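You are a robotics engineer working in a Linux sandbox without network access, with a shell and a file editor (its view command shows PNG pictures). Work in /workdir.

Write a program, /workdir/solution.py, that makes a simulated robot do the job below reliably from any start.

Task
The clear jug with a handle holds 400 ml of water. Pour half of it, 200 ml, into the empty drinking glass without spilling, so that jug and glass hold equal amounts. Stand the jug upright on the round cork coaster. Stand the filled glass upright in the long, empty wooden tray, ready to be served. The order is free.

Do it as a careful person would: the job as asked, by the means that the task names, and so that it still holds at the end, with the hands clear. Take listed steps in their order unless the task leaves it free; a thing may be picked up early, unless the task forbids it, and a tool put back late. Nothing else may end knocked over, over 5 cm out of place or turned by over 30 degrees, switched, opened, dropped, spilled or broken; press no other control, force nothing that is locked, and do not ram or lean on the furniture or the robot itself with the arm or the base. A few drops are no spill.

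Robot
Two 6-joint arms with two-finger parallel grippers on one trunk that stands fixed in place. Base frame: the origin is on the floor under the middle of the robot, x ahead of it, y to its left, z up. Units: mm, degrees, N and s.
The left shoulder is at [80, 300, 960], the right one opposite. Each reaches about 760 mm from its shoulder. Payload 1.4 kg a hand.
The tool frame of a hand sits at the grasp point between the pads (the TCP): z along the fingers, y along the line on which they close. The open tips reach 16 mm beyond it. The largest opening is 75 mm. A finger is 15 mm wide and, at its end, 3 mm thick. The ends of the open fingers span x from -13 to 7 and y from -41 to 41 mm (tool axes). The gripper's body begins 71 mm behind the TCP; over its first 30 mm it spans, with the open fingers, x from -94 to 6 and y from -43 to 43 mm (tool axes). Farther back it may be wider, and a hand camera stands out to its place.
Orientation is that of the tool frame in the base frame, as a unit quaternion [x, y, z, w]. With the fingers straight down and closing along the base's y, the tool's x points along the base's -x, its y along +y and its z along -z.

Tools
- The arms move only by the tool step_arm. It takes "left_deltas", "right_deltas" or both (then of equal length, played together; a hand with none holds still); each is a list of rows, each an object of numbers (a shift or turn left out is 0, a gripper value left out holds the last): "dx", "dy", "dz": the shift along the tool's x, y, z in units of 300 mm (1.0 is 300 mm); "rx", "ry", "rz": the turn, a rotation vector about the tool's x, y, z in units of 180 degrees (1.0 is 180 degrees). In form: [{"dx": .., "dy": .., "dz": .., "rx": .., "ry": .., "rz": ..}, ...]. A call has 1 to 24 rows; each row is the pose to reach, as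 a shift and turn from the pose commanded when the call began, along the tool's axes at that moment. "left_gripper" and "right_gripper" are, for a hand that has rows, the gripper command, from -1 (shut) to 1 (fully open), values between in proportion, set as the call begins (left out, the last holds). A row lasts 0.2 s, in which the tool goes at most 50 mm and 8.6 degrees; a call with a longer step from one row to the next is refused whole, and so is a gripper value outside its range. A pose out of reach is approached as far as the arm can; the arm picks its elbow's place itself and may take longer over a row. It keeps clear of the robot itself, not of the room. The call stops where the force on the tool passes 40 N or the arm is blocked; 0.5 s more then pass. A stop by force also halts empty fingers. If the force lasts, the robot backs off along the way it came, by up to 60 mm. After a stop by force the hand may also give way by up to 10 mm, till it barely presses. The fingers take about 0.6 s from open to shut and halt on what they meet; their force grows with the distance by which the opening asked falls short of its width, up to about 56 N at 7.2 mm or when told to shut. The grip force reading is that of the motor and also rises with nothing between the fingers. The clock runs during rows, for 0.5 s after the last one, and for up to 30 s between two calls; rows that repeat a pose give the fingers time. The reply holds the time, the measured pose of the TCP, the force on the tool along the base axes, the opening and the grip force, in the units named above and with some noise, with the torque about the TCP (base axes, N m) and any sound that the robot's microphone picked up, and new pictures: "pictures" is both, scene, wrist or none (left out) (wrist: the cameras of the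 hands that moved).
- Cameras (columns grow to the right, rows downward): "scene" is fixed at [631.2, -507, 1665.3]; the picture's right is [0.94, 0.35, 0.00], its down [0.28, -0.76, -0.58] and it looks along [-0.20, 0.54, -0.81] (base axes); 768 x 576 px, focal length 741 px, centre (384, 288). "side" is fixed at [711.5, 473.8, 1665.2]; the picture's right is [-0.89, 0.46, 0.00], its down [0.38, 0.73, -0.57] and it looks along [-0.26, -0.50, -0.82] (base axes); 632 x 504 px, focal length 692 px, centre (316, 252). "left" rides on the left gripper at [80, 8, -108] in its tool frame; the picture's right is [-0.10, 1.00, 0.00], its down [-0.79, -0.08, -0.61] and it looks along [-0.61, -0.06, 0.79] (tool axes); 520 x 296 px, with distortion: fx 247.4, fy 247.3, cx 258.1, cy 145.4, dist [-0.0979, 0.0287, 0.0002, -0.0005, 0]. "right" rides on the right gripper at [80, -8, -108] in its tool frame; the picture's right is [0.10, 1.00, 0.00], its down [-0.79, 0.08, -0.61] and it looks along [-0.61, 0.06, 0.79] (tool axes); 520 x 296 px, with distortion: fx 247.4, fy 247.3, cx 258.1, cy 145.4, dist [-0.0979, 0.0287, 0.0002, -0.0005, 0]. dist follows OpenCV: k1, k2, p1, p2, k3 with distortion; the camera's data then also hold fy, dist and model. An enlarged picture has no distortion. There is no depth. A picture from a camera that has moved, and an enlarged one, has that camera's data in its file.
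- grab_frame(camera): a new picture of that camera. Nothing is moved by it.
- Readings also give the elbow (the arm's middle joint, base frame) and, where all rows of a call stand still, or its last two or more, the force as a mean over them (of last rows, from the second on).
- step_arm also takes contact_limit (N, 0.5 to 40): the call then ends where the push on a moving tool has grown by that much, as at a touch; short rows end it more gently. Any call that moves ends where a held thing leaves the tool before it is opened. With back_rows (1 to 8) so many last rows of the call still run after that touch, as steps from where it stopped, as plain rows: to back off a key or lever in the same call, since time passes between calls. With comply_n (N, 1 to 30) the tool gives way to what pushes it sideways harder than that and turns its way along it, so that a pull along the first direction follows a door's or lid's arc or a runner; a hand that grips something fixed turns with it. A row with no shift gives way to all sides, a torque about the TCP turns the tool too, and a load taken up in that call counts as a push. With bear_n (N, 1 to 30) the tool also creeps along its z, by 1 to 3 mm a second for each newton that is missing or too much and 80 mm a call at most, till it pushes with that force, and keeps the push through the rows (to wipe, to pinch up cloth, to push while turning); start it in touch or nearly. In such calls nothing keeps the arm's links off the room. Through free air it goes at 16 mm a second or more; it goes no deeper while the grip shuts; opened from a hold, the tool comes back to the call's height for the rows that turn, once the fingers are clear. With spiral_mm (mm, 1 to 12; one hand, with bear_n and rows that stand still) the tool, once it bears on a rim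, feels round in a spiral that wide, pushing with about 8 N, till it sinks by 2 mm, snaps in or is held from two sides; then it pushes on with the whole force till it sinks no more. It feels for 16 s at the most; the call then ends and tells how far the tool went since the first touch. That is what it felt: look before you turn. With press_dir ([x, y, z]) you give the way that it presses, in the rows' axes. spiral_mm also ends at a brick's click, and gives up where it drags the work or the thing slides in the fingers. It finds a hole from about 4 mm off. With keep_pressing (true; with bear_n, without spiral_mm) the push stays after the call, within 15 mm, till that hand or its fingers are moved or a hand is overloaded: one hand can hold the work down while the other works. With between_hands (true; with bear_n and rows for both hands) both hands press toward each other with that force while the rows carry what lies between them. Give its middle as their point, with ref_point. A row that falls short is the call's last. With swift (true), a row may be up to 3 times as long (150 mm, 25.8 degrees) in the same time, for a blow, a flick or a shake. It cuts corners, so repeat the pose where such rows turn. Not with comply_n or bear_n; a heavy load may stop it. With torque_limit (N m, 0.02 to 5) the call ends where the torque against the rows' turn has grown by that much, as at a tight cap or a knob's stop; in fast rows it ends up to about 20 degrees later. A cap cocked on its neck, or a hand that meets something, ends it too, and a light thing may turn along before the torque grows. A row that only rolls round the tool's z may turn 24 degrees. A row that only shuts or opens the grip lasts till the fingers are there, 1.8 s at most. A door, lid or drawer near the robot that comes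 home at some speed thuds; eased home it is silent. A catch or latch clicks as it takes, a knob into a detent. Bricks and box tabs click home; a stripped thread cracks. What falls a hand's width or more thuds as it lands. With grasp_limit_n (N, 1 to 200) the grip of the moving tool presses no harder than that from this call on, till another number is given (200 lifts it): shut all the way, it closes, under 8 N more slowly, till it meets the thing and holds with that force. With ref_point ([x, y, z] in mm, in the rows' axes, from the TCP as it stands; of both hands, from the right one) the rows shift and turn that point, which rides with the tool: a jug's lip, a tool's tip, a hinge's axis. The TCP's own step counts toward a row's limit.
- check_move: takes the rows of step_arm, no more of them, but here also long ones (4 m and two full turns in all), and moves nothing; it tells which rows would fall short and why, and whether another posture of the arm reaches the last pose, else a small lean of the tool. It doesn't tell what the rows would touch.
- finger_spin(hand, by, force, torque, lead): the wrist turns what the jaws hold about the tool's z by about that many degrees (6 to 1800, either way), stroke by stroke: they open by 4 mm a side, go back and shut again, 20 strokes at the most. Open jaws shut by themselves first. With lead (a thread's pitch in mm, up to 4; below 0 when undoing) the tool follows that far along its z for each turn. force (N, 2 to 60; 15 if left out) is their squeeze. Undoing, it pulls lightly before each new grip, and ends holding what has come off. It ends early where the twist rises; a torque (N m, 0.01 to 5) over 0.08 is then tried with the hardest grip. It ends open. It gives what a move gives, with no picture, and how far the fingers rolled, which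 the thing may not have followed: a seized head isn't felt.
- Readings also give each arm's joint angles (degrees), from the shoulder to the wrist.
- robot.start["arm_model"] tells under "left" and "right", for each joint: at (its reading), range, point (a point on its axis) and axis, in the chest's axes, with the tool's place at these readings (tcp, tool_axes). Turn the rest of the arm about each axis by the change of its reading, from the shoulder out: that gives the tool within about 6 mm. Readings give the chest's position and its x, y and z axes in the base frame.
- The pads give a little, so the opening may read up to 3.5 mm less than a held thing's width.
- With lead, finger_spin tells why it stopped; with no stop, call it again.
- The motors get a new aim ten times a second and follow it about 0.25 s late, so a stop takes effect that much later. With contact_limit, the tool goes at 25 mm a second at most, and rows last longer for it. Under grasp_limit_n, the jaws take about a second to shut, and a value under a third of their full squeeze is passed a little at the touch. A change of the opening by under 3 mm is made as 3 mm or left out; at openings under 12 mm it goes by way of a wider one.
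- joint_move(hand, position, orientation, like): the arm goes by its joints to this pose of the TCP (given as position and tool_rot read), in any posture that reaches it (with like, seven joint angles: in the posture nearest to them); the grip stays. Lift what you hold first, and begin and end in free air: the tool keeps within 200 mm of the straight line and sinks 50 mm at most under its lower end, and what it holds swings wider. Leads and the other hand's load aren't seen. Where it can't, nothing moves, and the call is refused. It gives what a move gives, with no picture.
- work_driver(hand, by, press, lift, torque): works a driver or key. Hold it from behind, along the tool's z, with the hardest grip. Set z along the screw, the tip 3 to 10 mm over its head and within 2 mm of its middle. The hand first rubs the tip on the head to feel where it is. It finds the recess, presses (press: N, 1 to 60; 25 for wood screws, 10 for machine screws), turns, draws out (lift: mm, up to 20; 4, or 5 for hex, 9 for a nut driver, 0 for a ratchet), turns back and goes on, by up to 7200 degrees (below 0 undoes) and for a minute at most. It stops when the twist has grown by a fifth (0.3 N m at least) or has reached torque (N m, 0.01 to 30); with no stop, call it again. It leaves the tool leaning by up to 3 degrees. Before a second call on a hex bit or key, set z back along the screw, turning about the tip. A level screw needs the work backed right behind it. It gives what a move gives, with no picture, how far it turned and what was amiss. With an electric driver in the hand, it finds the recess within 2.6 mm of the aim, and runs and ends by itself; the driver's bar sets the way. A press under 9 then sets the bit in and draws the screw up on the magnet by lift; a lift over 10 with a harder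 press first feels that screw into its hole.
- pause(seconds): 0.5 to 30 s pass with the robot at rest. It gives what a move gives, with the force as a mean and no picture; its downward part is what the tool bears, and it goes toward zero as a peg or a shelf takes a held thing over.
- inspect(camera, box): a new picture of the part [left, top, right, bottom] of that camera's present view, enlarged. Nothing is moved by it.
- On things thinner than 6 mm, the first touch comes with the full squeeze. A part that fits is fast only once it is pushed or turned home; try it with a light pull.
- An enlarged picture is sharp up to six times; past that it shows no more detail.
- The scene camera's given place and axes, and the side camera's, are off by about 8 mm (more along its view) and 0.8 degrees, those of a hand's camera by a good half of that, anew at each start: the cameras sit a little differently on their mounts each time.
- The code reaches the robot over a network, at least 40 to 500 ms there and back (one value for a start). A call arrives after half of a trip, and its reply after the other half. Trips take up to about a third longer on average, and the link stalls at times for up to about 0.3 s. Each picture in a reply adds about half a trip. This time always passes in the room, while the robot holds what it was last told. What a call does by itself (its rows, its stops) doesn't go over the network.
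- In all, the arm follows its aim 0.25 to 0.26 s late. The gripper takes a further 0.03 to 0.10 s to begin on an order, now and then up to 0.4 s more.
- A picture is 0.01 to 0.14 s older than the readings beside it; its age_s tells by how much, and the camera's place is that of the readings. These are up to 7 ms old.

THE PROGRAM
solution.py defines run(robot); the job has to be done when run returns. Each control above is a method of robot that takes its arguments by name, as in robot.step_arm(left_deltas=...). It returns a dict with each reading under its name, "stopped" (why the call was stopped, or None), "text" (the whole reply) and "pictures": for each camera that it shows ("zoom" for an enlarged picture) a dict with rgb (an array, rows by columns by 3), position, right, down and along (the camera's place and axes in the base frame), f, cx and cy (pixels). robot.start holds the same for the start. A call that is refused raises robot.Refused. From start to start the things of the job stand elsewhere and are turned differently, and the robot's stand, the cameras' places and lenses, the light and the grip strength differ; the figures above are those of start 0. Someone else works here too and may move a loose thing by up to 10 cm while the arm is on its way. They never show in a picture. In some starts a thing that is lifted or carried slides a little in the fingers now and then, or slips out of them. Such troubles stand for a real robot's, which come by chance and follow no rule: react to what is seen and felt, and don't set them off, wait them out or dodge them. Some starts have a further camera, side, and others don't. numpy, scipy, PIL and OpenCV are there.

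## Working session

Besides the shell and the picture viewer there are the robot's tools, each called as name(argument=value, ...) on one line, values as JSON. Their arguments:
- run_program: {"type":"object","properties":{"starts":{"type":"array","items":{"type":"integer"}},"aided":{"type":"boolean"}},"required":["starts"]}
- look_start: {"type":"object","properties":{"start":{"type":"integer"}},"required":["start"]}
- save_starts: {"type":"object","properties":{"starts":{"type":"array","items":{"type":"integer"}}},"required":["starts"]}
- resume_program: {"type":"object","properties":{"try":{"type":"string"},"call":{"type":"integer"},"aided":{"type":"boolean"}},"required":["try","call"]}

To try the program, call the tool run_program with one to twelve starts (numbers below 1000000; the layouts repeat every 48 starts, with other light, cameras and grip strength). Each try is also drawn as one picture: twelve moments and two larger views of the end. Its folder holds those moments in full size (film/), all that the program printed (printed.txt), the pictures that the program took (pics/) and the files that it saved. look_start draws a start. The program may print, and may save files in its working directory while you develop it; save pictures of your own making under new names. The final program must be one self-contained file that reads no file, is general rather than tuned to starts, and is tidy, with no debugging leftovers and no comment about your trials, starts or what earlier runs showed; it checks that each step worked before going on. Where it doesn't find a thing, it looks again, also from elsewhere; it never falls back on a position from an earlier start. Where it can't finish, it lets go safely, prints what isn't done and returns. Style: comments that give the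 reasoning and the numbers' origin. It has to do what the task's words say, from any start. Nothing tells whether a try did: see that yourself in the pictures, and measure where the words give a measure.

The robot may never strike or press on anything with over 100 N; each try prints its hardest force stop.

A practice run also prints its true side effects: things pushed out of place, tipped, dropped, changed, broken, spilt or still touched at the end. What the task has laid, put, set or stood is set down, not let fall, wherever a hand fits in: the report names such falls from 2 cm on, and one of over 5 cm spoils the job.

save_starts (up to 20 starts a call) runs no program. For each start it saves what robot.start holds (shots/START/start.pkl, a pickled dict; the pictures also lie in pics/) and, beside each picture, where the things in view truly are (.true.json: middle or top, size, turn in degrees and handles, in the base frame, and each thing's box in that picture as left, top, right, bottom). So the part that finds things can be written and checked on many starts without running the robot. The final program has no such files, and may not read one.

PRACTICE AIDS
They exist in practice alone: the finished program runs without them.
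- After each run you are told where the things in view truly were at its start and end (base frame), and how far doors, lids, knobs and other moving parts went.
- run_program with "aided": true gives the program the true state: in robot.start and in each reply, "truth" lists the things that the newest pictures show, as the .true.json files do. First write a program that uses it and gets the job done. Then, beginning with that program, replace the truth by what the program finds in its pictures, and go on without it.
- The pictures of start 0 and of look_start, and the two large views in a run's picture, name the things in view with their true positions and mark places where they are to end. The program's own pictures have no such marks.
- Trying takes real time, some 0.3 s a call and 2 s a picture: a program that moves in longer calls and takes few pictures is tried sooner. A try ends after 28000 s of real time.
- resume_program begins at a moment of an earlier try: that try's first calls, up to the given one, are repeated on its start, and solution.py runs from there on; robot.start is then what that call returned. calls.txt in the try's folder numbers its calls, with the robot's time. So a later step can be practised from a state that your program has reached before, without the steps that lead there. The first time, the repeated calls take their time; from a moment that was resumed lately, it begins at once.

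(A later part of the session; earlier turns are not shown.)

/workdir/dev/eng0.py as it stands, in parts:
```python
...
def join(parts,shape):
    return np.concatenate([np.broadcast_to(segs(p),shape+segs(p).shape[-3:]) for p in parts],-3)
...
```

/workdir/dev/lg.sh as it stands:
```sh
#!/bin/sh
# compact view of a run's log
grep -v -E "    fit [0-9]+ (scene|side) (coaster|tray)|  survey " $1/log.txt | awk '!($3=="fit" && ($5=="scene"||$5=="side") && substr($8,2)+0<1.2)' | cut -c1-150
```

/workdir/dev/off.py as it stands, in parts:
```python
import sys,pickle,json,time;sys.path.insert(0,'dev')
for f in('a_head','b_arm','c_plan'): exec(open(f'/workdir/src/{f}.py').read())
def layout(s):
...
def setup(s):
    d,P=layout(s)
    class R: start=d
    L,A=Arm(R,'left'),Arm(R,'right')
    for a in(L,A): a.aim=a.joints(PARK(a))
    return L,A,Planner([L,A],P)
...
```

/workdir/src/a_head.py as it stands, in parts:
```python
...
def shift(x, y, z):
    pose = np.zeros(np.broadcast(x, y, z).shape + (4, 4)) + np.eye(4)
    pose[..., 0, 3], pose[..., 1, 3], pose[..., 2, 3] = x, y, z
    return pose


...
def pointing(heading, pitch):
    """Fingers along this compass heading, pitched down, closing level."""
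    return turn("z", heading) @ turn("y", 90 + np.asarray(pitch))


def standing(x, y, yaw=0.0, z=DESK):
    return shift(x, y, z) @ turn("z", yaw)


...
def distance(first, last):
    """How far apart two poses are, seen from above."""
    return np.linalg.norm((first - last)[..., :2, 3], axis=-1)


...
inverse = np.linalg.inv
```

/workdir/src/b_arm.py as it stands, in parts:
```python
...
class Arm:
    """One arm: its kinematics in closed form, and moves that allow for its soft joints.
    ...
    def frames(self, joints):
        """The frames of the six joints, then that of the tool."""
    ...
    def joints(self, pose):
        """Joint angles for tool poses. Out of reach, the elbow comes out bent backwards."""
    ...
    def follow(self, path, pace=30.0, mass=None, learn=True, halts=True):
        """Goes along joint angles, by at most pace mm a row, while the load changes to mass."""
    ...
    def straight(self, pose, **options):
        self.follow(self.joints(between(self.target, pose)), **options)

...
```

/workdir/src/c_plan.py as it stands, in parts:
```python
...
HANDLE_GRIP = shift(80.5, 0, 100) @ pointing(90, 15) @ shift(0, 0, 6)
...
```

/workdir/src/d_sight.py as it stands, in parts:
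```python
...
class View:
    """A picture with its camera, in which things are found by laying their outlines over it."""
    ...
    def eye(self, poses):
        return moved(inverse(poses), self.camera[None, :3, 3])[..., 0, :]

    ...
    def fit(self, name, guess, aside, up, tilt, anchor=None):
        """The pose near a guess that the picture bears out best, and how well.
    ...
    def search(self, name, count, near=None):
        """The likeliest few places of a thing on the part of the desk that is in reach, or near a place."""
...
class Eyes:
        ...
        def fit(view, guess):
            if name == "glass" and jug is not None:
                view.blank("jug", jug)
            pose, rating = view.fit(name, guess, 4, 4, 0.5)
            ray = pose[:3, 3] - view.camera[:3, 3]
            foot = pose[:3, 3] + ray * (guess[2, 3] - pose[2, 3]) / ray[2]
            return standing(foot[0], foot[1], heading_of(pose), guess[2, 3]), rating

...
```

```bash
cd /workdir; cat > dev/slide.py <<'E'
import sys,pickle,re
for f in('a_head','b_arm','c_plan'): exec(open(f'/workdir/src/{f}.py').read())
for d in sys.argv[1:]:
    F=pickle.load(open(d+'/fits.pkl','rb'));L=open(d+'/log.txt').read().split('\n');print(d)
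    G=None;out='';cand=[]
    for l in L:
        w=l.split()
        if len(w)<3: continue
        n=int(w[0])
        if w[2]=='TAKE': G=np.eye(4);name=w[3];print(out);out=' '.join(w[:1]+w[3:])+': ';cand=[]
        if w[2]=='fit': cand+=[f for f in F if f['n']==int(w[3]) and f['args'][0] in(9,11) and f['args'][1] in(6,11)]
        if w[2] in('sight','mouth') and cand:
            f=max(cand,key=lambda f:f['rating']);cand=[];G=inverse(f['pose'])@f['guess']@G
            out+='%d%s%s '%(n,w[2][0],str(Rotation.from_matrix(G[:3,:3]).as_rotvec(degrees=True).round().astype(int).tolist()).replace(' ',''))
    print(out[:400])
E
python dev/slide.py runs/025_start5 runs/031*; dev/lg.sh runs/031_start0 | awk '$1>=15 && $1<=60'| cut -c1-130
```

```text
runs/025_start5

17 jug right pitch 52: 40s[-6,-1,-9] 44s[-4,-2,-8] 48s[-6,-3,-7] 52s[-5,-2,-7] 
67 jug right pitch 45: 86s[-3,-1,-5] 89s[-3,-3,-5] 
102 jug right handle: 123s[3,-3,-1] 134m[2,-3,1] 136m[2,-3,0] 138m[2,-5,-1] 193s[6,-2,-2] 197s[8,0,0] 200s[10,1,-6] 203s[10,0,-8] 
216 glass left pitch 30: 233s[7,0,0] 237s[7,-1,0] 240s[6,-1,0] 244s[7,-1,0] 
runs/031_start0

17 jug right pitch 52: 
44 jug right pitch 45: 
70 jug right pitch 52: 88s[-2,2,4] 91s[-2,3,4] 
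105 jug right handle: 121s[3,-2,-3] 132m[7,0,-8] 134m[7,-1,-7] 136m[8,-1,-4] 198s[22,6,-6] 208s[19,6,-6] 218s[19,6,-6] 228s[20,5,-6] 238s[21,6,-5] 241s[21,7,-5] 251s[21,7,-5] 254s[22,7,-5] 263s[21,7,-5] 274s[22,7,-4] 277s[22,8,-3] 280s[21,8,-1] 
runs/031_start1

20 jug right handle: 31s[3,0,0] 45m[-1,4,-2] 47m[-2,4,-2] 49m[-2,2,-1] 108s[3,1,0] 112s[2,2,-2] 116s[2,2,-1] 
130 jug right handle: 144s[3,-3,-4] 152m[3,0,-4] 154m[3,0,-4] 156m[4,0,-4] 158m[3,0,-5] 160m[4,0,-4] 230s[7,-1,-5] 233s[6,-2,-6] 
244 glass left pitch 42: 258s[3,0,0] 262s[3,0,0] 
runs/031_start2

21 jug right pitch 52: 41s[-2,-3,-8] 44s[-2,-5,-8] 
57 jug right handle: 74s[5,-5,-1] 85m[23,7,8] 87m[22,6,9] 89m[23,7,9] 156s[28,7,7] 159s[22,-3,2] 182s[23,3,-10] 185s[48,2,-11] 
runs/031_start3

19 jug right pitch 45: 45s[1,0,-4] 49s[0,-1,1] 53s[-1,-1,-4] 
70 jug right handle: 90s[2,0,6] 101m[3,3,-2] 103m[1,5,-5] 105m[2,4,4] 107m[3,4,2] 109m[2,4,3] 111m[2,4,3] 176s[4,1,1] 179s[2,0,1] 
196 glass right pitch 26: 
224 glass right pitch 26: 250s[-6,2,0] 253s[-6,2,0] 
runs/031_start4

20 jug right pitch 45: 41s[4,2,-1] 44s[4,2,-1] 
55 jug right handle: 70s[1,1,1] 79m[-2,8,-5] 81m[-3,8,-4] 83m[-4,9,-3] 85m[-4,9,-2] 156s[3,3,2] 159s[2,2,2] 
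179 glass right pitch 30: 208s[-8,3,0] 211s[-12,4,0] 231s[-9,5,0] 234s[-13,7,0] 253s[-9,5,0] 256s[-9,5,0] 
runs/031_start6

27 jug right pitch 45: 54s[-1,-2,-7] 57s[-1,-3,-5] 
73 jug right handle: 89s[0,-1,3] 100m[1,0,-4] 102m[1,0,-6] 104m[2,-2,-5] 164s[3,1,-2] 168s[3,2,-4] 
181 jug right handle: 199s[2,2,-3] 208m[1,-3,-4] 210m[2,-1,-5] 212m[1,-1,-4] 284s[1,1,-3] 288s[3,3,-4] 292s[1,2,-2] 296s[2,3,-4] 
311 glass right pitch 35: 329s[-3,-1,0] 332s[-3,-1,0] 
 15  23.7     fit 15 right jug 0.57 s1.0 from guess [-16   9  -6] err [-2  4 -6] tilt 2/0 yaw -0
 15  23.7   locate jug 0.57 [-10   6  -6] err [ 1  2 -6] tilt 0/0 yaw -0
 15  23.7   water jug 67.5:0.47 (382 ml) 71.5:0.24 (406 ml) [0]
 17  23.7     fit 17 scene jug 0.45 s2.0 from guess [ 2 -1  2] err [11 -6  2] tilt 1/0 yaw -1
 17  23.7 TAKE jug right pitch 52
 21  31.8     fit 21 right jug 0.36 s1.2 from guess [-8  5 -3] err [-2  3 -3] tilt 2/0 yaw -0
 21  31.8   locate jug 0.36 [-3  1 -4] err [ 0  1 -4] tilt 0/0 yaw -0
 24  31.8     fit 24 scene jug 0.22 s2.0 from guess [ 1 -1  1] err [ 1 71  1] tilt 1/0 yaw 10
 25  31.8     fit 25 scene jug 0.14 s2.5 from guess [-3 -2 -1] err [ -9 -82  -1] tilt 0/0 yaw 161
 29  43.3 !! STOP stopped in row 12 (right hand): the held thing left the tool; the commanded pose is now the measured one
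 31  45.3 TROUBLE the right arm stopped: stopped in row 12 (right hand): the held thing left the tool; the commanded pose is now t
 31  45.3 CLEAR
 31  45.3 WITHDRAW
 39  56.5     fit 39 scene jug 0.50 s2.0 from guess [1 0 0] err [2 1 0] tilt 0/0 yaw -0
 40  56.5 SURVEYED off goal 248 137 fills [382.] poured 0
 41  64.8   mount right [ 1.2  0.2 -1.7] 0.94
 42  64.8     fit 42 right jug 0.57 s1.0 from guess [-5  4 -6] err [-2  3 -6] tilt 1/0 yaw 1
 42  64.8   locate jug 0.57 [-1  1 -6] err [ 0  2 -6] tilt 0/0 yaw 1
 42  64.8   water jug 67.8:0.54 (384 ml) 71.8:0.23 (407 ml) [0]
 44  64.8     fit 44 scene jug 0.44 s2.0 from guess [1 1 0] err [2 1 0] tilt 0/0 yaw -1
 44  64.8 TAKE jug right pitch 45
 48  73.0     fit 48 right jug 0.33 s1.3 from guess [-9  0 -2] err [-5  3 -3] tilt 3/0 yaw 3
 48  73.0   locate jug 0.33 [ 1  3 -4] err [ 1  5 -4] tilt 0/0 yaw 3
 51  73.0     fit 51 scene jug 0.13 s1.9 from guess [-1  0  0] err [46 32  0] tilt 0/0 yaw 74
 52  73.0     fit 52 scene jug 0.16 s2.0 from guess [-1 -2  2] err [ 6 -1  2] tilt 1/0 yaw -15
 53  73.0     fit 53 scene jug 0.09 s2.6 from guess [ 1 -1  0] err [-11 -79   0] tilt 0/0 yaw 157
 57  84.0 !! STOP stopped in row 11 (right hand): the held thing left the tool; the commanded pose is now the measured one
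 59  85.9 TROUBLE the right arm stopped: stopped in row 11 (right hand): the held thing left the tool; the commanded pose is now t
 59  85.9 CLEAR
 59  85.9 WITHDRAW
```

```bash
cd /workdir; dev/lg.sh runs/031_start4 | awk '$1>=176 && $1<=262' | grep -v "scene jug" | cut -c1-125; echo; dev/lg.sh runs/031_start3 | awk '$1>=196 && $1<=242'| grep -v "scene\|side" | cut -c1-125
```

```text
177 196.7     fit 177 side jug 0.49 s1.7 from guess [0 2 0] err [-10  -2   0] tilt 1/0 yaw -0
178 196.7     fit 178 side jug 0.24 s1.7 from guess [-1  0 -2] err [22 89 -8] tilt 1/0 yaw -128
179 196.7     fit 179 scene glass 0.40 s3.2 from guess [0 0 0] err [-7  0  0] tilt 0/0
179 196.7 TAKE glass right pitch 30
183 207.5     fit 183 right glass 0.30 s2.7 from guess [ 3 14  6] err [-2 16  6] tilt 5/0
183 207.5   locate glass 0.30 [-4  5  9] err [-6 10  9] tilt 0/0
184 209.3     off aim right [ -1.  -3. -15.] aim [ 49.  34.  42.  45. -53.  52.] order [ 49.  33.  42.  45. -54.  53.]
186 210.6     fit 186 right glass 0.31 s2.4 from guess [7 9 0] err [-2 16  8] tilt 5/0
186 210.6   locate glass 0.31 [ 0 -1  2] err [-7 10 11] tilt 0/0
188 210.6     fit 188 scene glass 0.36 s3.2 from guess [-2  1 -1] err [-2  5 -1] tilt 0/0
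190 210.6     fit 190 side glass 0.36 s2.7 from guess [ 0 -1  0] err [-3  6  0] tilt 0/0
191 214.9     off aim right [ 2.  4. 21.] aim [ 49.  31.  47.  36. -53.  52.] order [ 49.  32.  48.  36. -53.  52.]
194 220.7     off aim right [ -3.  -2. -25.] aim [ 49.  35.  39.  48. -53.  52.] order [ 49.  36.  38.  47. -56.  52.]
194 220.7 took 6.9
194 220.7 DELIVER
195 220.7   landing room 13 [681.  18. 754.] lift 62.0
199 224.6   landing room 12 [689.  18. 754.] lift 62.0
206 229.0     fit 206 side jug 0.48 s1.7 from guess [1 1 0] err [-8  7  0] tilt 1/0 yaw -1
207 229.0     fit 207 side jug 0.24 s1.7 from guess [ 0 -1 -2] err [24 97 -8] tilt 1/0 yaw -128
208 229.0     fit 208 scene glass 0.41 s2.7 from guess [-10  11 -16] err [-3  5  7] tilt 8/7
208 229.0   sight foot [677.  25. 785.] tilt 8
211 235.7     fit 211 scene glass 0.44 s2.7 from guess [-6  4 -5] err [-6  9  4] tilt 5/1
211 235.7   sight foot [682.  21. 807.] tilt 5
213 239.1 !! STOP stopped in row 3 (right hand): the arm was blocked; the commanded pose is now the measured one
215 241.0 TROUBLE the right arm stopped: stopped in row 3 (right hand): the arm was blocked; the commanded pose is now the me
215 241.0 CLEAR
215 241.0 DELIVER
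221 241.0     fit 221 side jug 0.48 s1.7 from guess [1 3 1] err [-8  8  1] tilt 1/0 yaw -0
222 241.0     fit 222 side jug 0.23 s1.7 from guess [-1 -1 -2] err [25 93 -8] tilt 1/0 yaw -116
222 241.0   landing room 13 [689.  18. 754.] lift 62.0
229 246.7     fit 229 side jug 0.49 s1.7 from guess [1 3 1] err [-8  7  1] tilt 1/0 yaw -0
230 246.7     fit 230 side jug 0.24 s1.7 from guess [-1 -1 -3] err [24 96 -9] tilt 0/0 yaw -127
231 246.7     fit 231 scene glass 0.43 s2.8 from guess [ 0  5 -3] err [-4  7  0] tilt 3/5
231 246.7   sight foot [689.  24. 811.] tilt 3
234 252.4     fit 234 scene glass 0.44 s2.8 from guess [-11   0   0] err [-6  8  5] tilt 4/2
234 252.4   sight foot [676.  17. 815.] tilt 4
235 254.6 !! STOP stopped in row 5 (right hand): the force on the tool passed its limit at 40 N (the readings are from after 
237 256.5 TROUBLE the right arm stopped: stopped in row 5 (right hand): the force on the tool passed its limit at 40 N (the r
237 256.5 CLEAR
237 256.5 DELIVER
243 256.5     fit 243 side jug 0.49 s1.7 from guess [0 2 1] err [-8  7  1] tilt 1/0 yaw -0
244 256.5     fit 244 side jug 0.24 s1.7 from guess [-1  0 -2] err [24 97 -8] tilt 1/0 yaw -128
244 256.5   landing room 14 [677.  16. 754.] lift 62.0
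245 261.3     off aim right [ -1.  -2. -17.] aim [ 26.  27.  27.  33.  23. -26.] order [ 26.  29.  26.  28.  24. -27.]
251 261.3     fit 251 side jug 0.49 s1.7 from guess [1 2 0] err [-9  7  0] tilt 1/0 yaw -0
252 261.3     fit 252 side jug 0.24 s1.7 from guess [ 0 -1 -2] err [24 96 -9] tilt 1/0 yaw -126
253 261.3     fit 253 scene glass 0.46 s2.8 from guess [10  0 -1] err [-5  8 -1] tilt 5/7
253 261.3   sight foot [684.  12. 794.] tilt 5
256 267.7     fit 256 scene glass 0.40 s2.8 from guess [2 0 0] err [-5  8 -1] tilt 1/3
256 267.7   sight foot [680.  17. 821.] tilt 1
257 273.1 WITHDRAW

196 257.7 TAKE glass right pitch 26
200 268.0     fit 200 right glass 0.23 s2.4 from guess [3 0 9] err [2 5 9] tilt 2/0
200 268.0   locate glass 0.23 [ 0 -1  9] err [-1  3  9] tilt 0/0
201 269.9     off aim right [ -2.  -1. -15.] aim [ 19.  48.  76.  -0.  27. -14.] order [ 19.  47.  76.  -0.  28. -14.]
203 271.3     fit 203 right glass 0.24 s2.4 from guess [-1 -4  5] err [ 0  2 13] tilt 4/0
203 271.3   locate glass 0.24 [4 4 5] err [ 4  8 14] tilt 0/0
204 273.6     off aim right [ 2. -2. 16.] aim [ 20.  46.  66.  14.  25. -17.] order [ 20.  47.  66.  13.  25. -16.]
206 274.9     fit 206 right glass 0.22 s2.3 from guess [-3  2 -5] err [0 8 9] tilt 2/0
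206 274.9   locate glass 0.22 [-5 -2 -5] err [-2  6  9] tilt 0/0
207 277.2     off aim right [ -1.   3. -15.] aim [ 19.  48.  76.  -0.  28. -13.] order [ 20.  47.  75.   0.  28. -13.]
209 278.6     fit 209 right glass 0.24 s2.4 from guess [ 2 -4  5] err [ 2  6 13] tilt 5/0
209 278.6   locate glass 0.24 [9 6 5] err [ 7 12 14] tilt 0/0
210 280.9 TROUBLE the hand doesn't come to rest before the glass
210 280.9 CLEAR
210 280.9 WITHDRAW
217 288.5 SURVEYED off goal 4 155 fills [396. 404.] poured 198
218 297.6   mount right [-1.2  0.5 -3.2] 1.03
219 297.6     fit 219 right glass 0.55 s1.5 from guess [2 4 9] err [1 7 9] tilt 3/0
219 297.6   locate glass 0.55 [-3 -4  4] err [-3  1  4] tilt 0/0
224 297.6 TAKE glass right pitch 26
228 309.4     fit 228 right glass 0.30 s2.5 from guess [-3 12  4] err [ 0 12  4] tilt 7/0
228 309.4   locate glass 0.30 [12  7  6] err [9 9 6] tilt 0/0
231 313.2     fit 231 right glass 0.30 s2.7 from guess [-9  1  2] err [0 9 8] tilt 2/0
231 313.2   locate glass 0.30 [-11  -4   4] err [-2  6 10] tilt 0/0
234 317.1     fit 234 right glass 0.27 s2.3 from guess [1 8 0] err [-1 11 10] tilt 3/0
234 317.1   locate glass 0.27 [-1  2  2] err [-3  8 12] tilt 0/0
239 323.2     off aim right [ 2.  2. 17.] aim [ 38.  43.  79.  -8. -25.  15.] order [ 39.  44.  79.  -9. -25.  14.]
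242 330.0     off aim right [ -4.  -4. -26.] aim [ 38.  50.  75.   3. -25.  15.] order [ 39.  51.  74.  -1. -26.  14.]
242 330.0 took 7.6
242 330.0 DELIVER
```

```bash
cd /workdir; cat > dev/flow.sh <<'E'
#!/bin/sh
for d in "$@"; do echo "== $d"; awk '$3=="FILL"{printf "\nFILL "} $3=="tip"{t=$4} $3=="water"&&$4=="glass"{split($5,a,":");sub(/\(/,"",$6);if(a[2]>0.2)printf "%.0fs/%s:%s%s ",$2,t,$6,(a[2]<0.35?"?":"");else printf "-"} END{print ""}' $d/log.txt; done
E
chmod +x dev/flow.sh; dev/flow.sh runs/031*
```

```text
== runs/031_start0

FILL -------211s/66.0:26? 212s/66.0:26 214s/67.0:35 215s/67.9:51 217s/68.7:63 218s/69.5:75 220s/70.3:89 221s/71.1:104 222s/71.9:119 224s/72.6:134 225s/73.3:143 227s/74.0:167 228s/74.0:176 229s/74.0:185? 231s/74.0:188 232s/74.2:191 234s/74.4:201 239s/40.0:192 
== runs/031_start1

FILL -----71s/64.0:10? 72s/64.9:20 74s/65.7:39 75s/66.4:48 77s/67.3:63 78s/68.1:78 80s/68.9:92 81s/69.6:101 82s/70.5:116 84s/71.3:131 85s/72.0:145 87s/72.6:156 88s/73.0:166 90s/73.3:171 91s/73.7:177 92s/73.9:184 94s/73.9:190 95s/73.9:194 97s/74.0:198? 102s/40.0:190 
FILL 188s/40.0:190 190s/58.0:190 191s/60.0:190 193s/62.0:190 194s/62.5:190 196s/63.0:190 197s/63.5:190 199s/64.0:190 200s/64.5:190 202s/65.0:191 203s/65.4:191 205s/65.9:191 206s/66.4:191 208s/66.9:191 209s/67.4:191 210s/67.9:190 212s/68.5:190 213s/69.0:190 215s/69.5:190 216s/70.0:190 218s/70.5:190 219s/71.0:190 221s/71.5:190 222s/72.0:191 224s/72.4:191 225s/72.9:189 226s/73.6:189 228s/74.1:189 229s/74.6:189 231s/75.1:199 236s/40.0:196 
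== runs/031_start2

FILL -------132s/66.0:13 134s/66.8:31 135s/67.5:43 136s/68.3:60 138s/69.0:72 139s/69.8:83 140s/70.6:101 142s/71.3:115 143s/72.1:126 144s/72.9:136 146s/73.6:148 147s/74.2:160 148s/74.2:164 150s/74.7:174 151s/74.7:180 152s/74.8:182 154s/75.2:184 155s/75.5:188 156s/75.6:193 158s/75.6:194 159s/76.0:198 164s/40.0:199 
== runs/031_start3

FILL -------173s/66.0:15? 175s/66.8:29 177s/67.7:44? 179s/68.5:58? 180s/69.3:71 182s/70.2:83 184s/71.1:102 186s/71.8:116 188s/72.7:131 189s/73.5:146 191s/74.0:152? 193s/74.7:161 195s/75.2:174? 197s/75.2:182 198s/75.2:188 200s/75.2:191 202s/75.5:191 204s/76.0:201 209s/40.0:198 
== runs/031_start4

FILL -------124s/66.0:9? 126s/66.9:26 127s/67.6:42 128s/68.3:55 130s/69.1:66 131s/69.9:75 132s/70.7:93 134s/71.4:102 135s/72.3:117 136s/73.0:131 137s/73.7:143 139s/74.3:156 140s/74.3:166 141s/74.3:176? 142s/74.3:186? 143s/74.3:192? 144s/74.3:181 146s/75.3:184 147s/75.5:190 148s/75.5:195 149s/75.5:196 151s/75.9:199? 156s/40.0:199 
== runs/031_start6

FILL -----167s/64.0:7? 169s/65.0:18 171s/65.9:34 173s/66.7:46 175s/67.6:57? 177s/68.5:78 179s/69.2:93 180s/70.1:110 182s/70.9:123 184s/71.7:133 186s/72.6:146 188s/73.2:160 190s/73.6:170 192s/73.9:178 194s/74.1:184 195s/74.2:184 197s/74.7:187 199s/75.0:192? 201s/75.1:197? 207s/40.0:192 
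FILL 302s/40.0:195 304s/58.0:195 306s/60.0:195 308s/62.0:195 310s/62.5:195 312s/63.0:195 314s/63.5:195 316s/64.0:195 318s/64.5:195 320s/65.0:195 322s/65.5:195 323s/66.0:195 325s/66.5:195 327s/67.0:195 329s/67.5:195 331s/68.0:195 333s/68.5:195 335s/69.0:195 336s/69.5:195 338s/70.0:195 340s/70.5:195 342s/71.0:195 344s/71.5:195 346s/72.0:195 348s/72.5:195 350s/73.0:195 352s/73.5:195 353s/74.0:195 355s/74.5:195 357s/75.0:202 363s/40.0:197 
```

```bash
cd /workdir; cat > dev/exp_fric.py <<'E'

def run(robot):
    import pickle
    rnd=np.random.default_rng(int(robot.start['right_position'][0]*10));out=[]
    L,R=Arm(robot,'left'),Arm(robot,'right')
    try:
      for a in(L,R):
        a.straight(shift(400,300*a.sign,990)@pointing(0,60),learn=False)
        for c in ([0,70,100,0,20,0],[0,45,50,20,-30,20],[0,38,22,35,20,-20],[0,100,125,-10,50,-30]):
            c=np.array(c,float);c[0]=-10 if a is L else 0
            for i in range(12):
                q=c+rnd.uniform(-1,1,6)*[6,5,6,8,8,8]*(1 if i%3 else .4)
                p=np.linspace(a.aim,q,20);d=q-a.aim;q0=a.joints(a.pose)
                a.follow(p,pace=rnd.choice([8,20]) if i else 40,learn=False)
                out.append(dict(side=a.side,q=q,d=d,q0=q0,order=a.order,got=a.joints(a.pose),F=a.reading[a.side+'_wrist_force']))
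        a.follow(np.linspace(a.aim,a.joints(shift(230,520*a.sign,1000)@pointing(50*a.sign,60)),20),learn=False)
    finally: pickle.dump(out,open('fric.pkl','wb'))
E
cat src/a_head.py src/b_arm.py dev/exp_fric.py > solution.py; python - <<'E'
exec(open('/workdir/dev/off.py').read().split("if __name__")[0])
L,A,pl=setup(0)
for c in ([0,70,100,0,20,0],[0,45,50,20,-30,20],[0,38,22,35,20,-20],[0,100,125,-10,50,-30]):
    print(L.frames(np.array(c)+[-10,0,0,0,0,0.])[-1][:3,3].round(),A.frames(np.array(c)*1.)[-1][:3,3].round())
E
```

```text
[568. 268. 928.] [ 566. -243.  928.]
[683. 119. 992.] [ 705. -370.  992.]
[ 737.  224. 1076.] [ 740. -257. 1076.]
[ 458.  345. 1025.] [ 444. -187. 1025.]
```

```bash
cd /workdir; python - <<'E'
s=open('dev/exp_fric.py').read()
s=s.replace("for a in(L,R):","for a in(R,L):").replace("([0,70,100,0,20,0],[0,45,50,20,-30,20],[0,38,22,35,20,-20],[0,100,125,-10,50,-30])","([0,82,100,0,20,0],[0,52,50,20,-30,20],[0,38,22,35,20,-20],[0,100,120,-10,50,-30])").replace("c[0]=-10 if a is L else 0","c[0]=-45 if a is L else 0")
open('dev/exp_fric.py','w').write(s)
E
cat src/a_head.py src/b_arm.py dev/exp_fric.py > solution.py
```

```text
(no output)
```

run_program(starts=[3,4,7], aided=true)

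```text
start 3: the program ran to its end; ended at 269 s after 101 calls; force stops 0; side effects: none; picture: runs/032_start3/film.png
truly, at the start (base frame, mm): water jug middle [531.0, -263.0, 834.0], turned 153.0 degrees; tumbler middle [577.0, -17.0, 796.0], turned -154.0 degrees; coaster top [353.0, -153.0, 756.0], turned 131.0 degrees; string tray top [756.0, -71.0, 754.0], turned -92.0 degrees; pencil middle [440.0, 365.0, 756.0], turned 7.0 degrees; practice notebook middle [470.0, 250.0, 758.0], turned -84.0 degrees; coaster middle [353.0, -153.0, 753.0], turned 131.0 degrees; mahogany ukulele middle [477.0, 670.0, 789.0], turned -26.0 degrees; desk pad middle [594.0, 554.0, 751.0], turned -90.0 degrees; computer mouse middle [730.0, 195.0, 771.0], turned -80.0 degrees; mahogany ukulele a string middle [496.0, 669.0, 818.0], slid to 0.0 (shut 0.0, open 3.0); mahogany ukulele e string middle [486.0, 674.0, 818.0], slid to 0.0 (shut 0.0, open 3.0); mahogany ukulele c string middle [476.0, 679.0, 818.0], slid to 0.0 (shut 0.0, open 3.0); mahogany ukulele g string middle [466.0, 684.0, 818.0], slid to 0.0 (shut 0.0, open 3.0); desk lamp arm middle [677.0, 255.0, 1181.0], turned to 0.1 degrees (shut -25.0, open 30.0); keyboard middle [755.0, 465.0, 765.0], turned -86.0 degrees
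truly, at the end (base frame, mm): water jug middle [531.0, -263.0, 834.0], turned 153.0 degrees; tumbler middle [577.0, -17.0, 796.0], turned -154.0 degrees; coaster top [353.0, -153.0, 756.0], turned 131.0 degrees; string tray top [756.0, -71.0, 754.0], turned -92.0 degrees; mahogany ukulele middle [477.0, 670.0, 789.0], turned -26.0 degrees; mahogany ukulele g string middle [466.0, 684.0, 818.0], slid to 0.0 (shut 0.0, open 3.0); mahogany ukulele c string middle [476.0, 679.0, 818.0], slid to 0.0 (shut 0.0, open 3.0); mahogany ukulele e string middle [486.0, 674.0, 818.0], slid to 0.0 (shut 0.0, open 3.0); mahogany ukulele a string middle [496.0, 669.0, 818.0], slid to 0.0 (shut 0.0, open 3.0); pencil middle [440.0, 365.0, 756.0], turned 7.0 degrees; felt pick middle [351.0, 771.0, 754.0], turned -90.0 degrees; peach-dot string sleeve middle [438.0, 802.0, 752.0], its own corners [[384.0, 843.0, 752.0], [399.0, 746.0, 752.0], [494.0, 760.0, 752.0], [477.0, 860.0, 752.0]], 100% lying open; torn plain string sleeve middle [398.0, 831.0, 752.0], its own corners [[346.0, 866.0, 752.0], [358.0, 783.0, 752.0], [440.0, 779.0, 752.0], [443.0, 886.0, 752.0]], 100% lying open; practice notebook middle [470.0, 250.0, 758.0], turned -84.0 degrees; desk pad middle [594.0, 554.0, 751.0], turned -90.0 degrees; coaster middle [353.0, -153.0, 753.0], turned 131.0 degrees
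truly, parts that move: mahogany ukulele a string slides from 0 (shut) to 3 (open) mm: 0 at the start, 0 to 0 on the way, 0 at the end; mahogany ukulele e string slides from 0 (shut) to 3 (open) mm: 0 at the start, 0 to 0 on the way, 0 at the end; mahogany ukulele c string slides from 0 (shut) to 3 (open) mm: 0 at the start, 0 to 0 on the way, 0 at the end; mahogany ukulele g string slides from 0 (shut) to 3 (open) mm: 0 at the start, 0 to 0 on the way, 0 at the end; desk lamp arm turns from -25 (shut) to 30 (open) degrees: 0.1 at the start, 0.1 to 0.1 on the way, 0.1 at the end; desk lamp button slides from 0 (shut) to 3 (open) mm: -0 at the start, -0 to -0 on the way, -0 at the end

start 4: the program ran to its end; ended at 240 s after 101 calls; force stops 0; side effects: none; picture: runs/032_start4/film.png
truly, at the start (base frame, mm): water jug middle [661.0, -234.0, 834.0], turned 58.0 degrees; tumbler middle [527.0, 21.0, 796.0], turned -179.0 degrees; coaster top [402.0, -22.0, 756.0], turned 119.0 degrees; string tray top [734.0, 18.0, 754.0], turned -170.0 degrees; practice notebook middle [520.0, 300.0, 758.0], turned -84.0 degrees; pencil middle [490.0, 415.0, 756.0], turned 7.0 degrees; coaster middle [402.0, -22.0, 753.0], turned 119.0 degrees; mahogany ukulele middle [527.0, 720.0, 789.0], turned -26.0 degrees; computer mouse middle [780.0, 245.0, 771.0], turned -80.0 degrees; desk pad middle [644.0, 604.0, 751.0], turned -90.0 degrees; desk lamp arm middle [727.0, 305.0, 1181.0], turned to 0.1 degrees (shut -25.0, open 30.0)
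truly, at the end (base frame, mm): water jug middle [661.0, -234.0, 834.0], turned 58.0 degrees; tumbler middle [527.0, 21.0, 796.0], turned -179.0 degrees; coaster top [402.0, -22.0, 756.0], turned 119.0 degrees; string tray top [734.0, 18.0, 754.0], turned -170.0 degrees; mahogany ukulele middle [527.0, 720.0, 789.0], turned -26.0 degrees; pencil middle [490.0, 415.0, 756.0], turned 7.0 degrees; mahogany ukulele c string middle [526.0, 729.0, 818.0], slid to 0.0 (shut 0.0, open 3.0); practice notebook middle [520.0, 300.0, 758.0], turned -84.0 degrees
truly, parts that move: desk lamp arm turns from -25 (shut) to 30 (open) degrees: 0.1 at the start, 0.1 to 0.1 on the way, 0.1 at the end; desk lamp button slides from 0 (shut) to 3 (open) mm: -0 at the start, -0 to -0 on the way, -0 at the end; mahogany ukulele c string slides from 0 (shut) to 3 (open) mm: 0 at the start, 0 to 0 on the way, 0 at the end

start 7: the program ran to its end; ended at 261 s after 101 calls; force stops 0; side effects: none; picture: runs/032_start7/film.png
truly, at the start (base frame, mm): water jug middle [569.0, -131.0, 834.0], turned 159.0 degrees; tumbler middle [359.0, 103.0, 796.0], turned -72.0 degrees; coaster top [371.0, -129.0, 756.0], turned -16.0 degrees; string tray top [667.0, 41.0, 754.0], turned 178.0 degrees; practice notebook middle [470.0, 350.0, 758.0], turned -84.0 degrees; pencil middle [440.0, 465.0, 756.0], turned 7.0 degrees; coaster middle [371.0, -129.0, 753.0], turned -16.0 degrees; computer mouse middle [730.0, 295.0, 771.0], turned -80.0 degrees; mahogany ukulele middle [477.0, 770.0, 789.0], turned -26.0 degrees; string tray middle [667.0, 41.0, 770.0], turned 178.0 degrees; desk lamp arm middle [677.0, 355.0, 1181.0], turned to 0.1 degrees (shut -25.0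, open 30.0); desk pad middle [594.0, 654.0, 751.0], turned -90.0 degrees
truly, at the end (base frame, mm): water jug middle [569.0, -131.0, 834.0], turned 159.0 degrees; tumbler middle [359.0, 103.0, 796.0], turned -72.0 degrees; coaster top [371.0, -129.0, 756.0], turned -16.0 degrees; string tray top [667.0, 41.0, 754.0], turned 178.0 degrees; pencil middle [440.0, 465.0, 756.0], turned 7.0 degrees; mahogany ukulele middle [477.0, 770.0, 789.0], turned -26.0 degrees; practice notebook middle [470.0, 350.0, 758.0], turned -84.0 degrees; mahogany ukulele g string middle [466.0, 784.0, 818.0], slid to 0.0 (shut 0.0, open 3.0); mahogany ukulele c string middle [476.0, 779.0, 818.0], slid to 0.0 (shut 0.0, open 3.0); mahogany ukulele e string middle [486.0, 774.0, 818.0], slid to 0.0 (shut 0.0, open 3.0); mahogany ukulele a string middle [496.0, 769.0, 818.0], slid to 0.0 (shut 0.0, open 3.0); felt pick middle [351.0, 871.0, 754.0], turned -90.0 degrees
truly, parts that move: desk lamp arm turns from -25 (shut) to 30 (open) degrees: 0.1 at the start, 0.1 to 0.1 on the way, 0.1 at the end; desk lamp button slides from 0 (shut) to 3 (open) mm: -0 at the start, -0 to -0 on the way, -0 at the end; mahogany ukulele g string slides from 0 (shut) to 3 (open) mm: 0 at the start, 0 to 0 on the way, 0 at the end; mahogany ukulele c string slides from 0 (shut) to 3 (open) mm: 0 at the start, 0 to 0 on the way, 0 at the end; mahogany ukulele e string slides from 0 (shut) to 3 (open) mm: 0 at the start, 0 to 0 on the way, 0 at the end; mahogany ukulele a string slides from 0 (shut) to 3 (open) mm: 0 at the start, 0 to 0 on the way, 0 at the end
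```

```bash
cd /workdir; cat > /tmp/t2.py <<'E'
import pickle,glob,numpy as np
np.set_printoptions(precision=2,suppress=True,linewidth=200)
for f in sorted(glob.glob('runs/032*/fric.pkl')):
    O=pickle.load(open(f,'rb'))
    for side in('right','left'):
        o=[x for x in O if x['side']==side]
        if not o: continue
        E=np.array([x['order']-x['got'] for x in o]);M=np.array([x['got']-x['q0'] for x in o]);Q=np.array([x['q'] for x in o])
        r=[]
        for j in range(6):
            k=abs(M[:,j])>.5;A=np.c_[np.ones(k.sum()),np.sign(M[k,j])];c=np.linalg.lstsq(A,E[k,j],rcond=None)[0];r.append('%5.2f±%4.2f(%4.2f)'%(*c,np.std(E[k,j]-A@c)))
        print(f[5:16],side[0],*r)
o=[x for x in O if x['side']=='right']
for j in(1,2,3): print(j,' '.join('%.1f:%.1f'%(x['got'][j]-x['q0'][j],x['order'][j]-x['got'][j]) for x in o))
O=sum([pickle.load(open(f,'rb')) for f in glob.glob('runs/032*/fric.pkl')],[])
e=np.array([x['got'][2] for x in O]);F=np.array([np.linalg.norm(x['F']) for x in O])
for a,b in((0,18),(18,22),(22,26),(26,35),(35,60),(60,110),(110,140)): k=(e>=a)&(e<b);print(a,b,k.sum(),k.any() and (F[k].mean().round(),F[k].max().round()))
E
python /tmp/t2.py
```

```text
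032_start3/ r  0.00±0.22(0.09)  0.13±0.57(0.33)  0.14±0.22(0.50) -0.16±0.29(0.36) -0.04±0.28(0.20) -0.04±0.21(0.16)
032_start3/ l  0.00±0.21(0.08) -0.02±0.65(0.26) -0.13±0.27(0.35) -0.07±0.29(0.32)  0.09±0.33(0.18)  0.01±0.27(0.15)
032_start4/ r -0.00±0.20(0.11)  0.09±0.64(0.30)  0.07±0.18(0.60) -0.13±0.35(0.42)  0.02±0.27(0.24)  0.05±0.27(0.15)
032_start4/ l -0.03±0.17(0.09)  0.19±0.66(0.35)  0.10±0.24(0.50) -0.14±0.39(0.47)  0.03±0.34(0.18)  0.03±0.27(0.18)
032_start7/ r  0.01±0.23(0.12) -0.00±0.63(0.30) -0.12±0.31(0.37)  0.01±0.38(0.36)  0.00±0.32(0.21)  0.00±0.34(0.16)
032_start7/ l  0.04±0.17(0.09)  0.06±0.67(0.33) -0.33±0.42(0.53)  0.18±0.27(0.40)  0.01±0.32(0.21) -0.05±0.29(0.15)
1 -12.0:-0.7 -1.0:-0.5 4.7:0.5 -2.9:-0.4 4.0:0.6 -4.6:-0.5 0.2:0.5 0.0:-0.2 4.8:0.8 -2.1:-0.7 0.1:0.3 -2.1:-0.6 -27.5:-0.8 -2.6:-0.8 2.5:0.6 -0.6:-1.1 -5.8:-0.7 0.8:0.8 2.2:1.1 0.5:0.8 4.4:0.8 -4.1:-1.0 -0.5:-0.5 4.5:0.6 -17.4:-1.3 0.2:0.3 -0.0:-0.3 -0.3:1.2 -2.7:-0.4 4.6:0.7 -3.1:-0.8 -0.1:0.1 -1.6:-0.3 2.2:1.2 4.1:1.0 -3.9:-0.2 62.5:0.3 1.4:0.3 -1.8:-0.4 0.2:0.3 3.6:0.2 -3.4:-0.3 -0.3:-0.6 -1.0:-0.5 2.6:0.4 -1.7:-0.3 -3.0:-0.7 6.5:0.0
2 4.2:0.5 0.9:0.1 -1.5:-0.7 2.5:0.2 0.1:-0.6 -0.1:-0.1 0.8:0.1 2.2:0.4 -4.4:-0.5 2.6:0.2 2.5:0.2 -3.0:-0.5 -52.1:-0.7 -2.8:-0.5 6.5:0.1 -2.7:-0.9 4.8:0.2 -2.2:-0.8 -1.0:0.1 1.9:0.3 -5.1:-0.9 3.0:-0.2 -4.5:-0.3 4.9:-0.0 -27.0:-1.1 -0.3:-0.7 0.0:-0.4 -4.2:0.5 0.6:-0.1 1.1:-0.2 3.1:-0.7 -0.7:-0.7 -5.7:0.1 3.8:0.5 5.3:0.7 -7.7:0.6 100.9:0.5 -1.2:-0.6 3.9:0.2 -4.3:-0.2 -1.8:-0.5 2.3:0.4 2.6:-0.1 1.9:0.5 0.8:0.3 -3.9:-0.3 1.1:0.2 1.2:0.4
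3 -58.5:-1.0 -1.4:-0.1 -3.7:-0.1 0.6:0.6 5.1:0.5 0.2:-0.4 -3.5:-0.3 7.6:0.3 -1.2:-0.1 -1.6:-0.2 -2.5:-0.3 -1.9:-0.4 20.7:0.4 -1.0:-0.4 -0.5:0.1 1.7:0.8 -2.8:-0.0 4.0:0.4 -0.8:-0.4 -4.7:-0.4 6.8:0.7 -0.6:0.2 -1.8:-0.3 2.8:0.8 11.6:0.7 -5.4:-0.1 4.6:0.8 1.6:-0.5 4.9:0.0 -7.9:-0.6 1.0:0.3 7.9:0.9 -10.7:-0.1 4.6:-0.1 7.8:0.3 -9.4:-1.1 -43.0:-0.7 -1.2:-0.4 -2.7:0.3 2.0:-0.2 -4.2:-0.8 -0.8:-0.1 9.0:0.7 -6.5:-0.7 9.6:0.4 -2.7:-0.8 2.2:0.1 -6.6:-1.2
0 18 6 (np.float64(8.0), np.float64(14.0))
18 22 33 (np.float64(6.0), np.float64(15.0))
22 26 24 (np.float64(8.0), np.float64(17.0))
26 35 9 (np.float64(7.0), np.float64(16.0))
35 60 72 (np.float64(6.0), np.float64(14.0))
60 110 72 (np.float64(3.0), np.float64(8.0))
110 140 72 (np.float64(3.0), np.float64(6.0))
```

```bash
cd /workdir; cat > /tmp/t2.py <<'E'
import pickle,glob,numpy as np,sys
sys.path.insert(0,'dev');from off import *
L,R,_=setup(0)
np.set_printoptions(precision=2,suppress=True,linewidth=200)
O=sum([pickle.load(open(f,'rb')) for f in glob.glob('runs/032*/fric.pkl')],[])
E=np.array([x['order']-x['got'] for x in O]);D=np.array([x['d'] for x in O]);Q=np.array([x['q'] for x in O]);E0=np.array([x['q']-x['d']-x['q0'] for x in O])
def err(res): return np.linalg.norm((R.frames(Q+res)[-1]-R.frames(Q)[-1])[:,:3,3],axis=1)
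print('none',np.percentile(err(E),[50,90,99]),'carry-over',np.percentile(err(E-E0),[50,90,99]))
S=np.tanh(D/1.0)
reach=np.hypot(*(R.frames(Q)[-1][:,:2,3]-R.base[:2]).T)/500
for nm,A in(('sign',np.c_[S,np.ones(len(S))]),('sign*reach',np.c_[S*reach[:,None],np.ones(len(S))])):
    C=np.linalg.lstsq(A,E,rcond=None)[0];print(nm,np.percentile(err(E-A@C),[50,90,99]),(E-A@C).std(0));print(C.T)
P=np.array([(R.frames(x['order'])[-1]-R.frames(x['got'])[-1])[:3,3] for x in O]);V=np.array([(R.frames(x['q'])[-1]-R.frames(x['q']-x['d'])[-1])[:3,3] for x in O])
V/=np.linalg.norm(V,axis=1)[:,None];A=np.c_[V,np.ones(len(V))];C=np.linalg.lstsq(A,P,rcond=None)[0];print(C.T,np.percentile(np.linalg.norm(P-A@C,axis=1),[50,90,99]))
E
python /tmp/t2.py
```

```text
none [ 5.88 10.75 15.09] carry-over [ 8.87 18.05 24.34]
sign [2.14 4.33 7.96] [0.1  0.31 0.5  0.38 0.2  0.15]
[[ 0.21  0.   -0.01 -0.01 -0.02 -0.01  0.01]
 [-0.01  0.67  0.02 -0.01 -0.01  0.01  0.09]
 [ 0.01  0.07  0.3  -0.07  0.04  0.05 -0.04]
 [-0.01 -0.03  0.03  0.38 -0.04 -0.04 -0.05]
 [ 0.01  0.02  0.01  0.01  0.34  0.02  0.02]
 [ 0.    0.   -0.   -0.01  0.01  0.29  0.  ]]
sign*reach [2.21 4.28 8.28] [0.11 0.29 0.51 0.39 0.2  0.16]
[[ 0.18  0.01 -0.01 -0.   -0.02 -0.    0.01]
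 [ 0.    0.6   0.02 -0.   -0.    0.02  0.1 ]
 [ 0.01  0.06  0.24 -0.06  0.05  0.05 -0.03]
 [-0.   -0.02  0.03  0.32 -0.04 -0.04 -0.05]
 [ 0.01  0.02  0.01  0.01  0.29  0.02  0.02]
 [ 0.01  0.   -0.   -0.    0.01  0.25  0.  ]]
[[ 3.19 -0.26 -0.32 -0.25]
 [-0.24  2.84  0.27  0.17]
 [-4.47  1.07  6.79  1.17]] [ 3.71  8.49 11.56]
```

```bash
cd /workdir; cat > dev/pics.py <<'E'
import sys,glob,cv2,numpy as np
d=sys.argv[1];ims=[]
for n in sys.argv[2:]:
    f=glob.glob(f'{d}/pics/{int(n):03d}_zoom.png')[0] if n.isdigit() else glob.glob(f'{d}/film/{n[1:]}_*')[0]
    im=cv2.imread(f);s=min(480/im.shape[1],380/im.shape[0]);im=cv2.resize(im,None,fx=s,fy=s,interpolation=cv2.INTER_AREA);o=np.zeros((380,480,3),np.uint8);o[:im.shape[0],:im.shape[1]]=im;cv2.putText(o,n,(5,20),0,.6,(0,255,255),2);ims.append(o)
while len(ims)%3 and len(ims)>3: ims.append(ims[0]*0)
cv2.imwrite('/workdir/view/p.png',np.vstack([np.hstack(ims[i:i+3]) for i in range(0,len(ims),3)]))
E
python dev/pics.py runs/031_start4 208 211 234; python - <<'E'
import sys;sys.path.insert(0,'/workdir/dev')
from off import *
np.set_printoptions(precision=0,suppress=True,linewidth=200)
L,R,pl=setup(4);F=pickle.load(open('/workdir/runs/031_start4/fits.pkl','rb'))
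for f in F:
    if f['n'] in(208,211,231,234,253,256) and f['args'][0]==9: print(f['n'],f['pose'][:3,3],f['pose'][:3,2]*57,[(t['centre'],t['tilt'],t.get('foot_top_z')) for t in f['truth'] if t['name'] in('tumbler','string tray') and 'centre' in t])
E
```

```text
208 [677.  25. 785.] [ 6. -6. 56.] [([685.0, 15.0, 823.0], 7, [772.0, 875.0]), ([754.0, 19.0, 770.0], 0, [750.0, 790.0])]
211 [682.  21. 807.] [ 4. -3. 57.] [([691.0, 10.0, 849.0], 1, [802.0, 896.0]), ([754.0, 19.0, 770.0], 0, [750.0, 790.0])]
231 [689.  24. 811.] [-3. -0. 57.] [([691.0, 17.0, 857.0], 5, [807.0, 907.0]), ([754.0, 19.0, 770.0], 0, [750.0, 790.0])]
234 [676.  17. 815.] [ 3. -3. 57.] [([684.0, 7.0, 856.0], 2, [808.0, 904.0]), ([754.0, 19.0, 770.0], 0, [750.0, 790.0])]
253 [684.  12. 794.] [-2.  4. 57.] [([687.0, 8.0, 841.0], 7, [788.0, 893.0]), ([753.0, 19.0, 770.0], 0, [750.0, 790.0])]
256 [680.  17. 821.] [-1. -0. 57.] [([684.0, 9.0, 868.0], 3, [820.0, 917.0]), ([753.0, 19.0, 770.0], 0, [750.0, 790.0])]Traceback (most recent call last):
  File "/workdir/dev/pics.py", line 4, in <module>
    f=glob.glob(f'{d}/pics/{int(n):03d}_zoom.png')[0] if n.isdigit() else glob.glob(f'{d}/film/{n[1:]}_*')[0]
      ~~~~~~~~~~~~~~~~~~~~~~~~~~~~~~~~~~~~~~~~~~~~^^^
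IndexError: list index out of range
```

View /workdir/view/p.png

```text
The path /workdir/view/p.png does not exist. Please provide a valid path.
```

```bash
cd /workdir; ls runs/031_start4/pics | tail -12; ls runs/031_start4/pics | wc -l; ls runs/031_start4/film
```

```text
284_zoom.json
284_zoom.png
285_zoom.json
285_zoom.png
286_zoom.json
286_zoom.png
289_zoom.json
289_zoom.png
298_zoom.json
298_zoom.png
299_zoom.json
299_zoom.png
300
00_0s.png
01_22s.png
02_39s.png
03_63s.png
04_80s.png
05_100s.png
06_119s.png
07_140s.png
08_169s.png
09_209s.png
10_248s.png
11_286s.png
```

```bash
cd /workdir; cat > dev/pics.py <<'E'
import sys,glob,cv2,numpy as np
d=sys.argv[1];ims=[];Z=dict(zip([l.split()[0] for l in open(d+'/calls.txt') if 'inspect' in l],sorted(glob.glob(d+'/pics/*_zoom.png'),key=lambda f:int(f.split('/')[-1].split('_')[0]))))
for n in sys.argv[2:]:
    f=Z[n] if n.isdigit() else glob.glob(f'{d}/film/{n[1:]}_*')[0]
    im=cv2.imread(f);s=min(480/im.shape[1],380/im.shape[0]);im=cv2.resize(im,None,fx=s,fy=s,interpolation=cv2.INTER_AREA);o=np.zeros((380,480,3),np.uint8);o[:im.shape[0],:im.shape[1]]=im;cv2.putText(o,n,(5,20),0,.6,(0,255,255),2);ims.append(o)
while len(ims)%3 and len(ims)>3: ims.append(ims[0]*0)
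cv2.imwrite('/workdir/view/p.png',np.vstack([np.hstack(ims[i:i+3]) for i in range(0,len(ims),3)]))
E
python dev/pics.py runs/031_start4 208 234 f10
```

```text
(no output)
```

View /workdir/view/p.png

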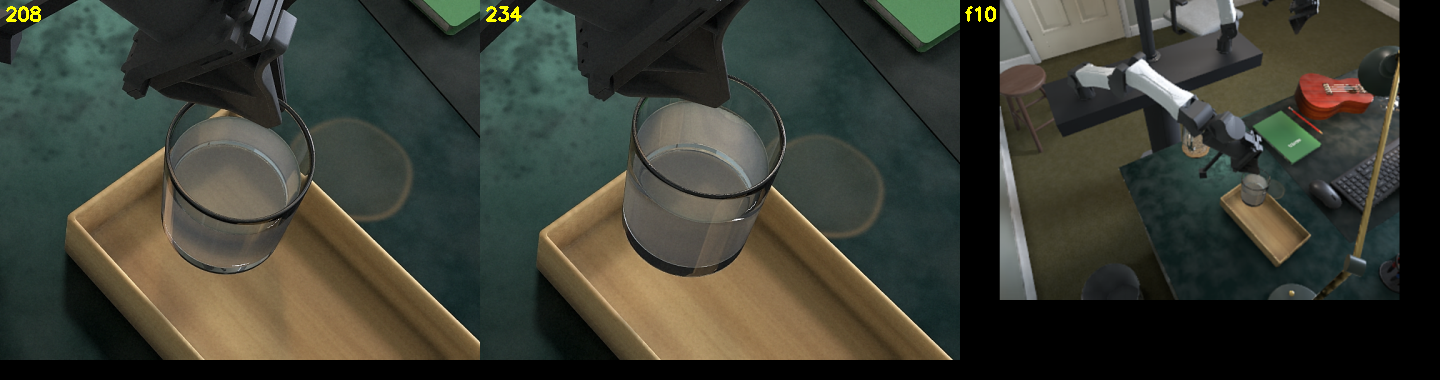

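```bash
cd /workdir; cat > /tmp/t3.py <<'E'
import sys,pickle,glob,json
for f in('a_head','b_arm','c_plan','d_sight'): exec(open(f'/workdir/src/{f}.py').read())
np.set_printoptions(precision=0,suppress=True,linewidth=200)
for d,ns in(('runs/031_start0',(121,132,134,136,198,208)),('runs/031_start2',(74,85,87,89,156))):
    G=HANDLE_GRIP
    for f in pickle.load(open(d+'/fits.pkl','rb')):
        if f['n'] in ns and f['name']=='jug': G=inverse(f['pose'])@f['guess']@G;print(f['n'],G[:3,3],end=' | ')
    print()
def load(d):
    Z=dict(zip([int(l.split()[0]) for l in open(d+'/calls.txt') if 'inspect' in l],sorted(glob.glob(d+'/pics/*_zoom.png'),key=lambda f:int(f.split('/')[-1].split('_')[0]))));return Z
out=[]
for d in sorted(glob.glob('runs/031*'))+['runs/025_start5']:
    Z=load(d);F=pickle.load(open(d+'/fits.pkl','rb'));C=None;seen=set();o=[]
    for f in F:
        if f['name']=='coaster' and f['cam']=='scene' and f['rating']>.8: C=f['pose']
        if f['name']=='tray' and f['cam']=='scene' and C is not None and f['n'] not in seen and len(o)<7:
            seen.add(f['n']);J=[t for t in f['truth'] if t['name']=='water jug']
            if not J or np.hypot(*(np.array(J[0]['centre'][:2])-C[:2,3]))>50: continue
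            p=json.load(open(Z[f['n']][:-3]+'json'));p['rgb']=cv2.imread(Z[f['n']])[...,::-1];v=View(p);v.camera=f['camera']
            C0=standing(*C[:2,3])
            fits=[v.fit('coaster',g,4,4,.5) for g in [C0]+v.search('coaster',4,C0)];b=max(fits,key=lambda f:f[1])
            o.append('%d:%.2f/%.2f@%d'%(J[0]['centre'][2]-840,fits[0][1],b[1],distance(b[0],C0)))
    print(d,*o)
E
python /tmp/t3.py
```

```text
121 [80.  3. 86.] | 132 [80. -2. 91.] | 134 [78. -2. 96.] | 136 [77.  1. 99.] | 198 [83.  7. 92.] | 208 [82. 12. 86.] | 
74 [ 87.   8. 102.] | 85 [ 75.   8. 100.] | 87 [ 75.  12. 103.] | 89 [78. 10. 97.] | 156 [ 81.   9. 107.] | Traceback (most recent call last):
  File "/tmp/t3.py", line 19, in <module>
    p=json.load(open(Z[f['n']][:-3]+'json'));p['rgb']=cv2.imread(Z[f['n']])[...,::-1];v=View(p);v.camera=f['camera']
                                                                                        ~~~~^^^
  File "<string>", line 106, in __init__
TypeError: can only concatenate list (not "float") to list
```

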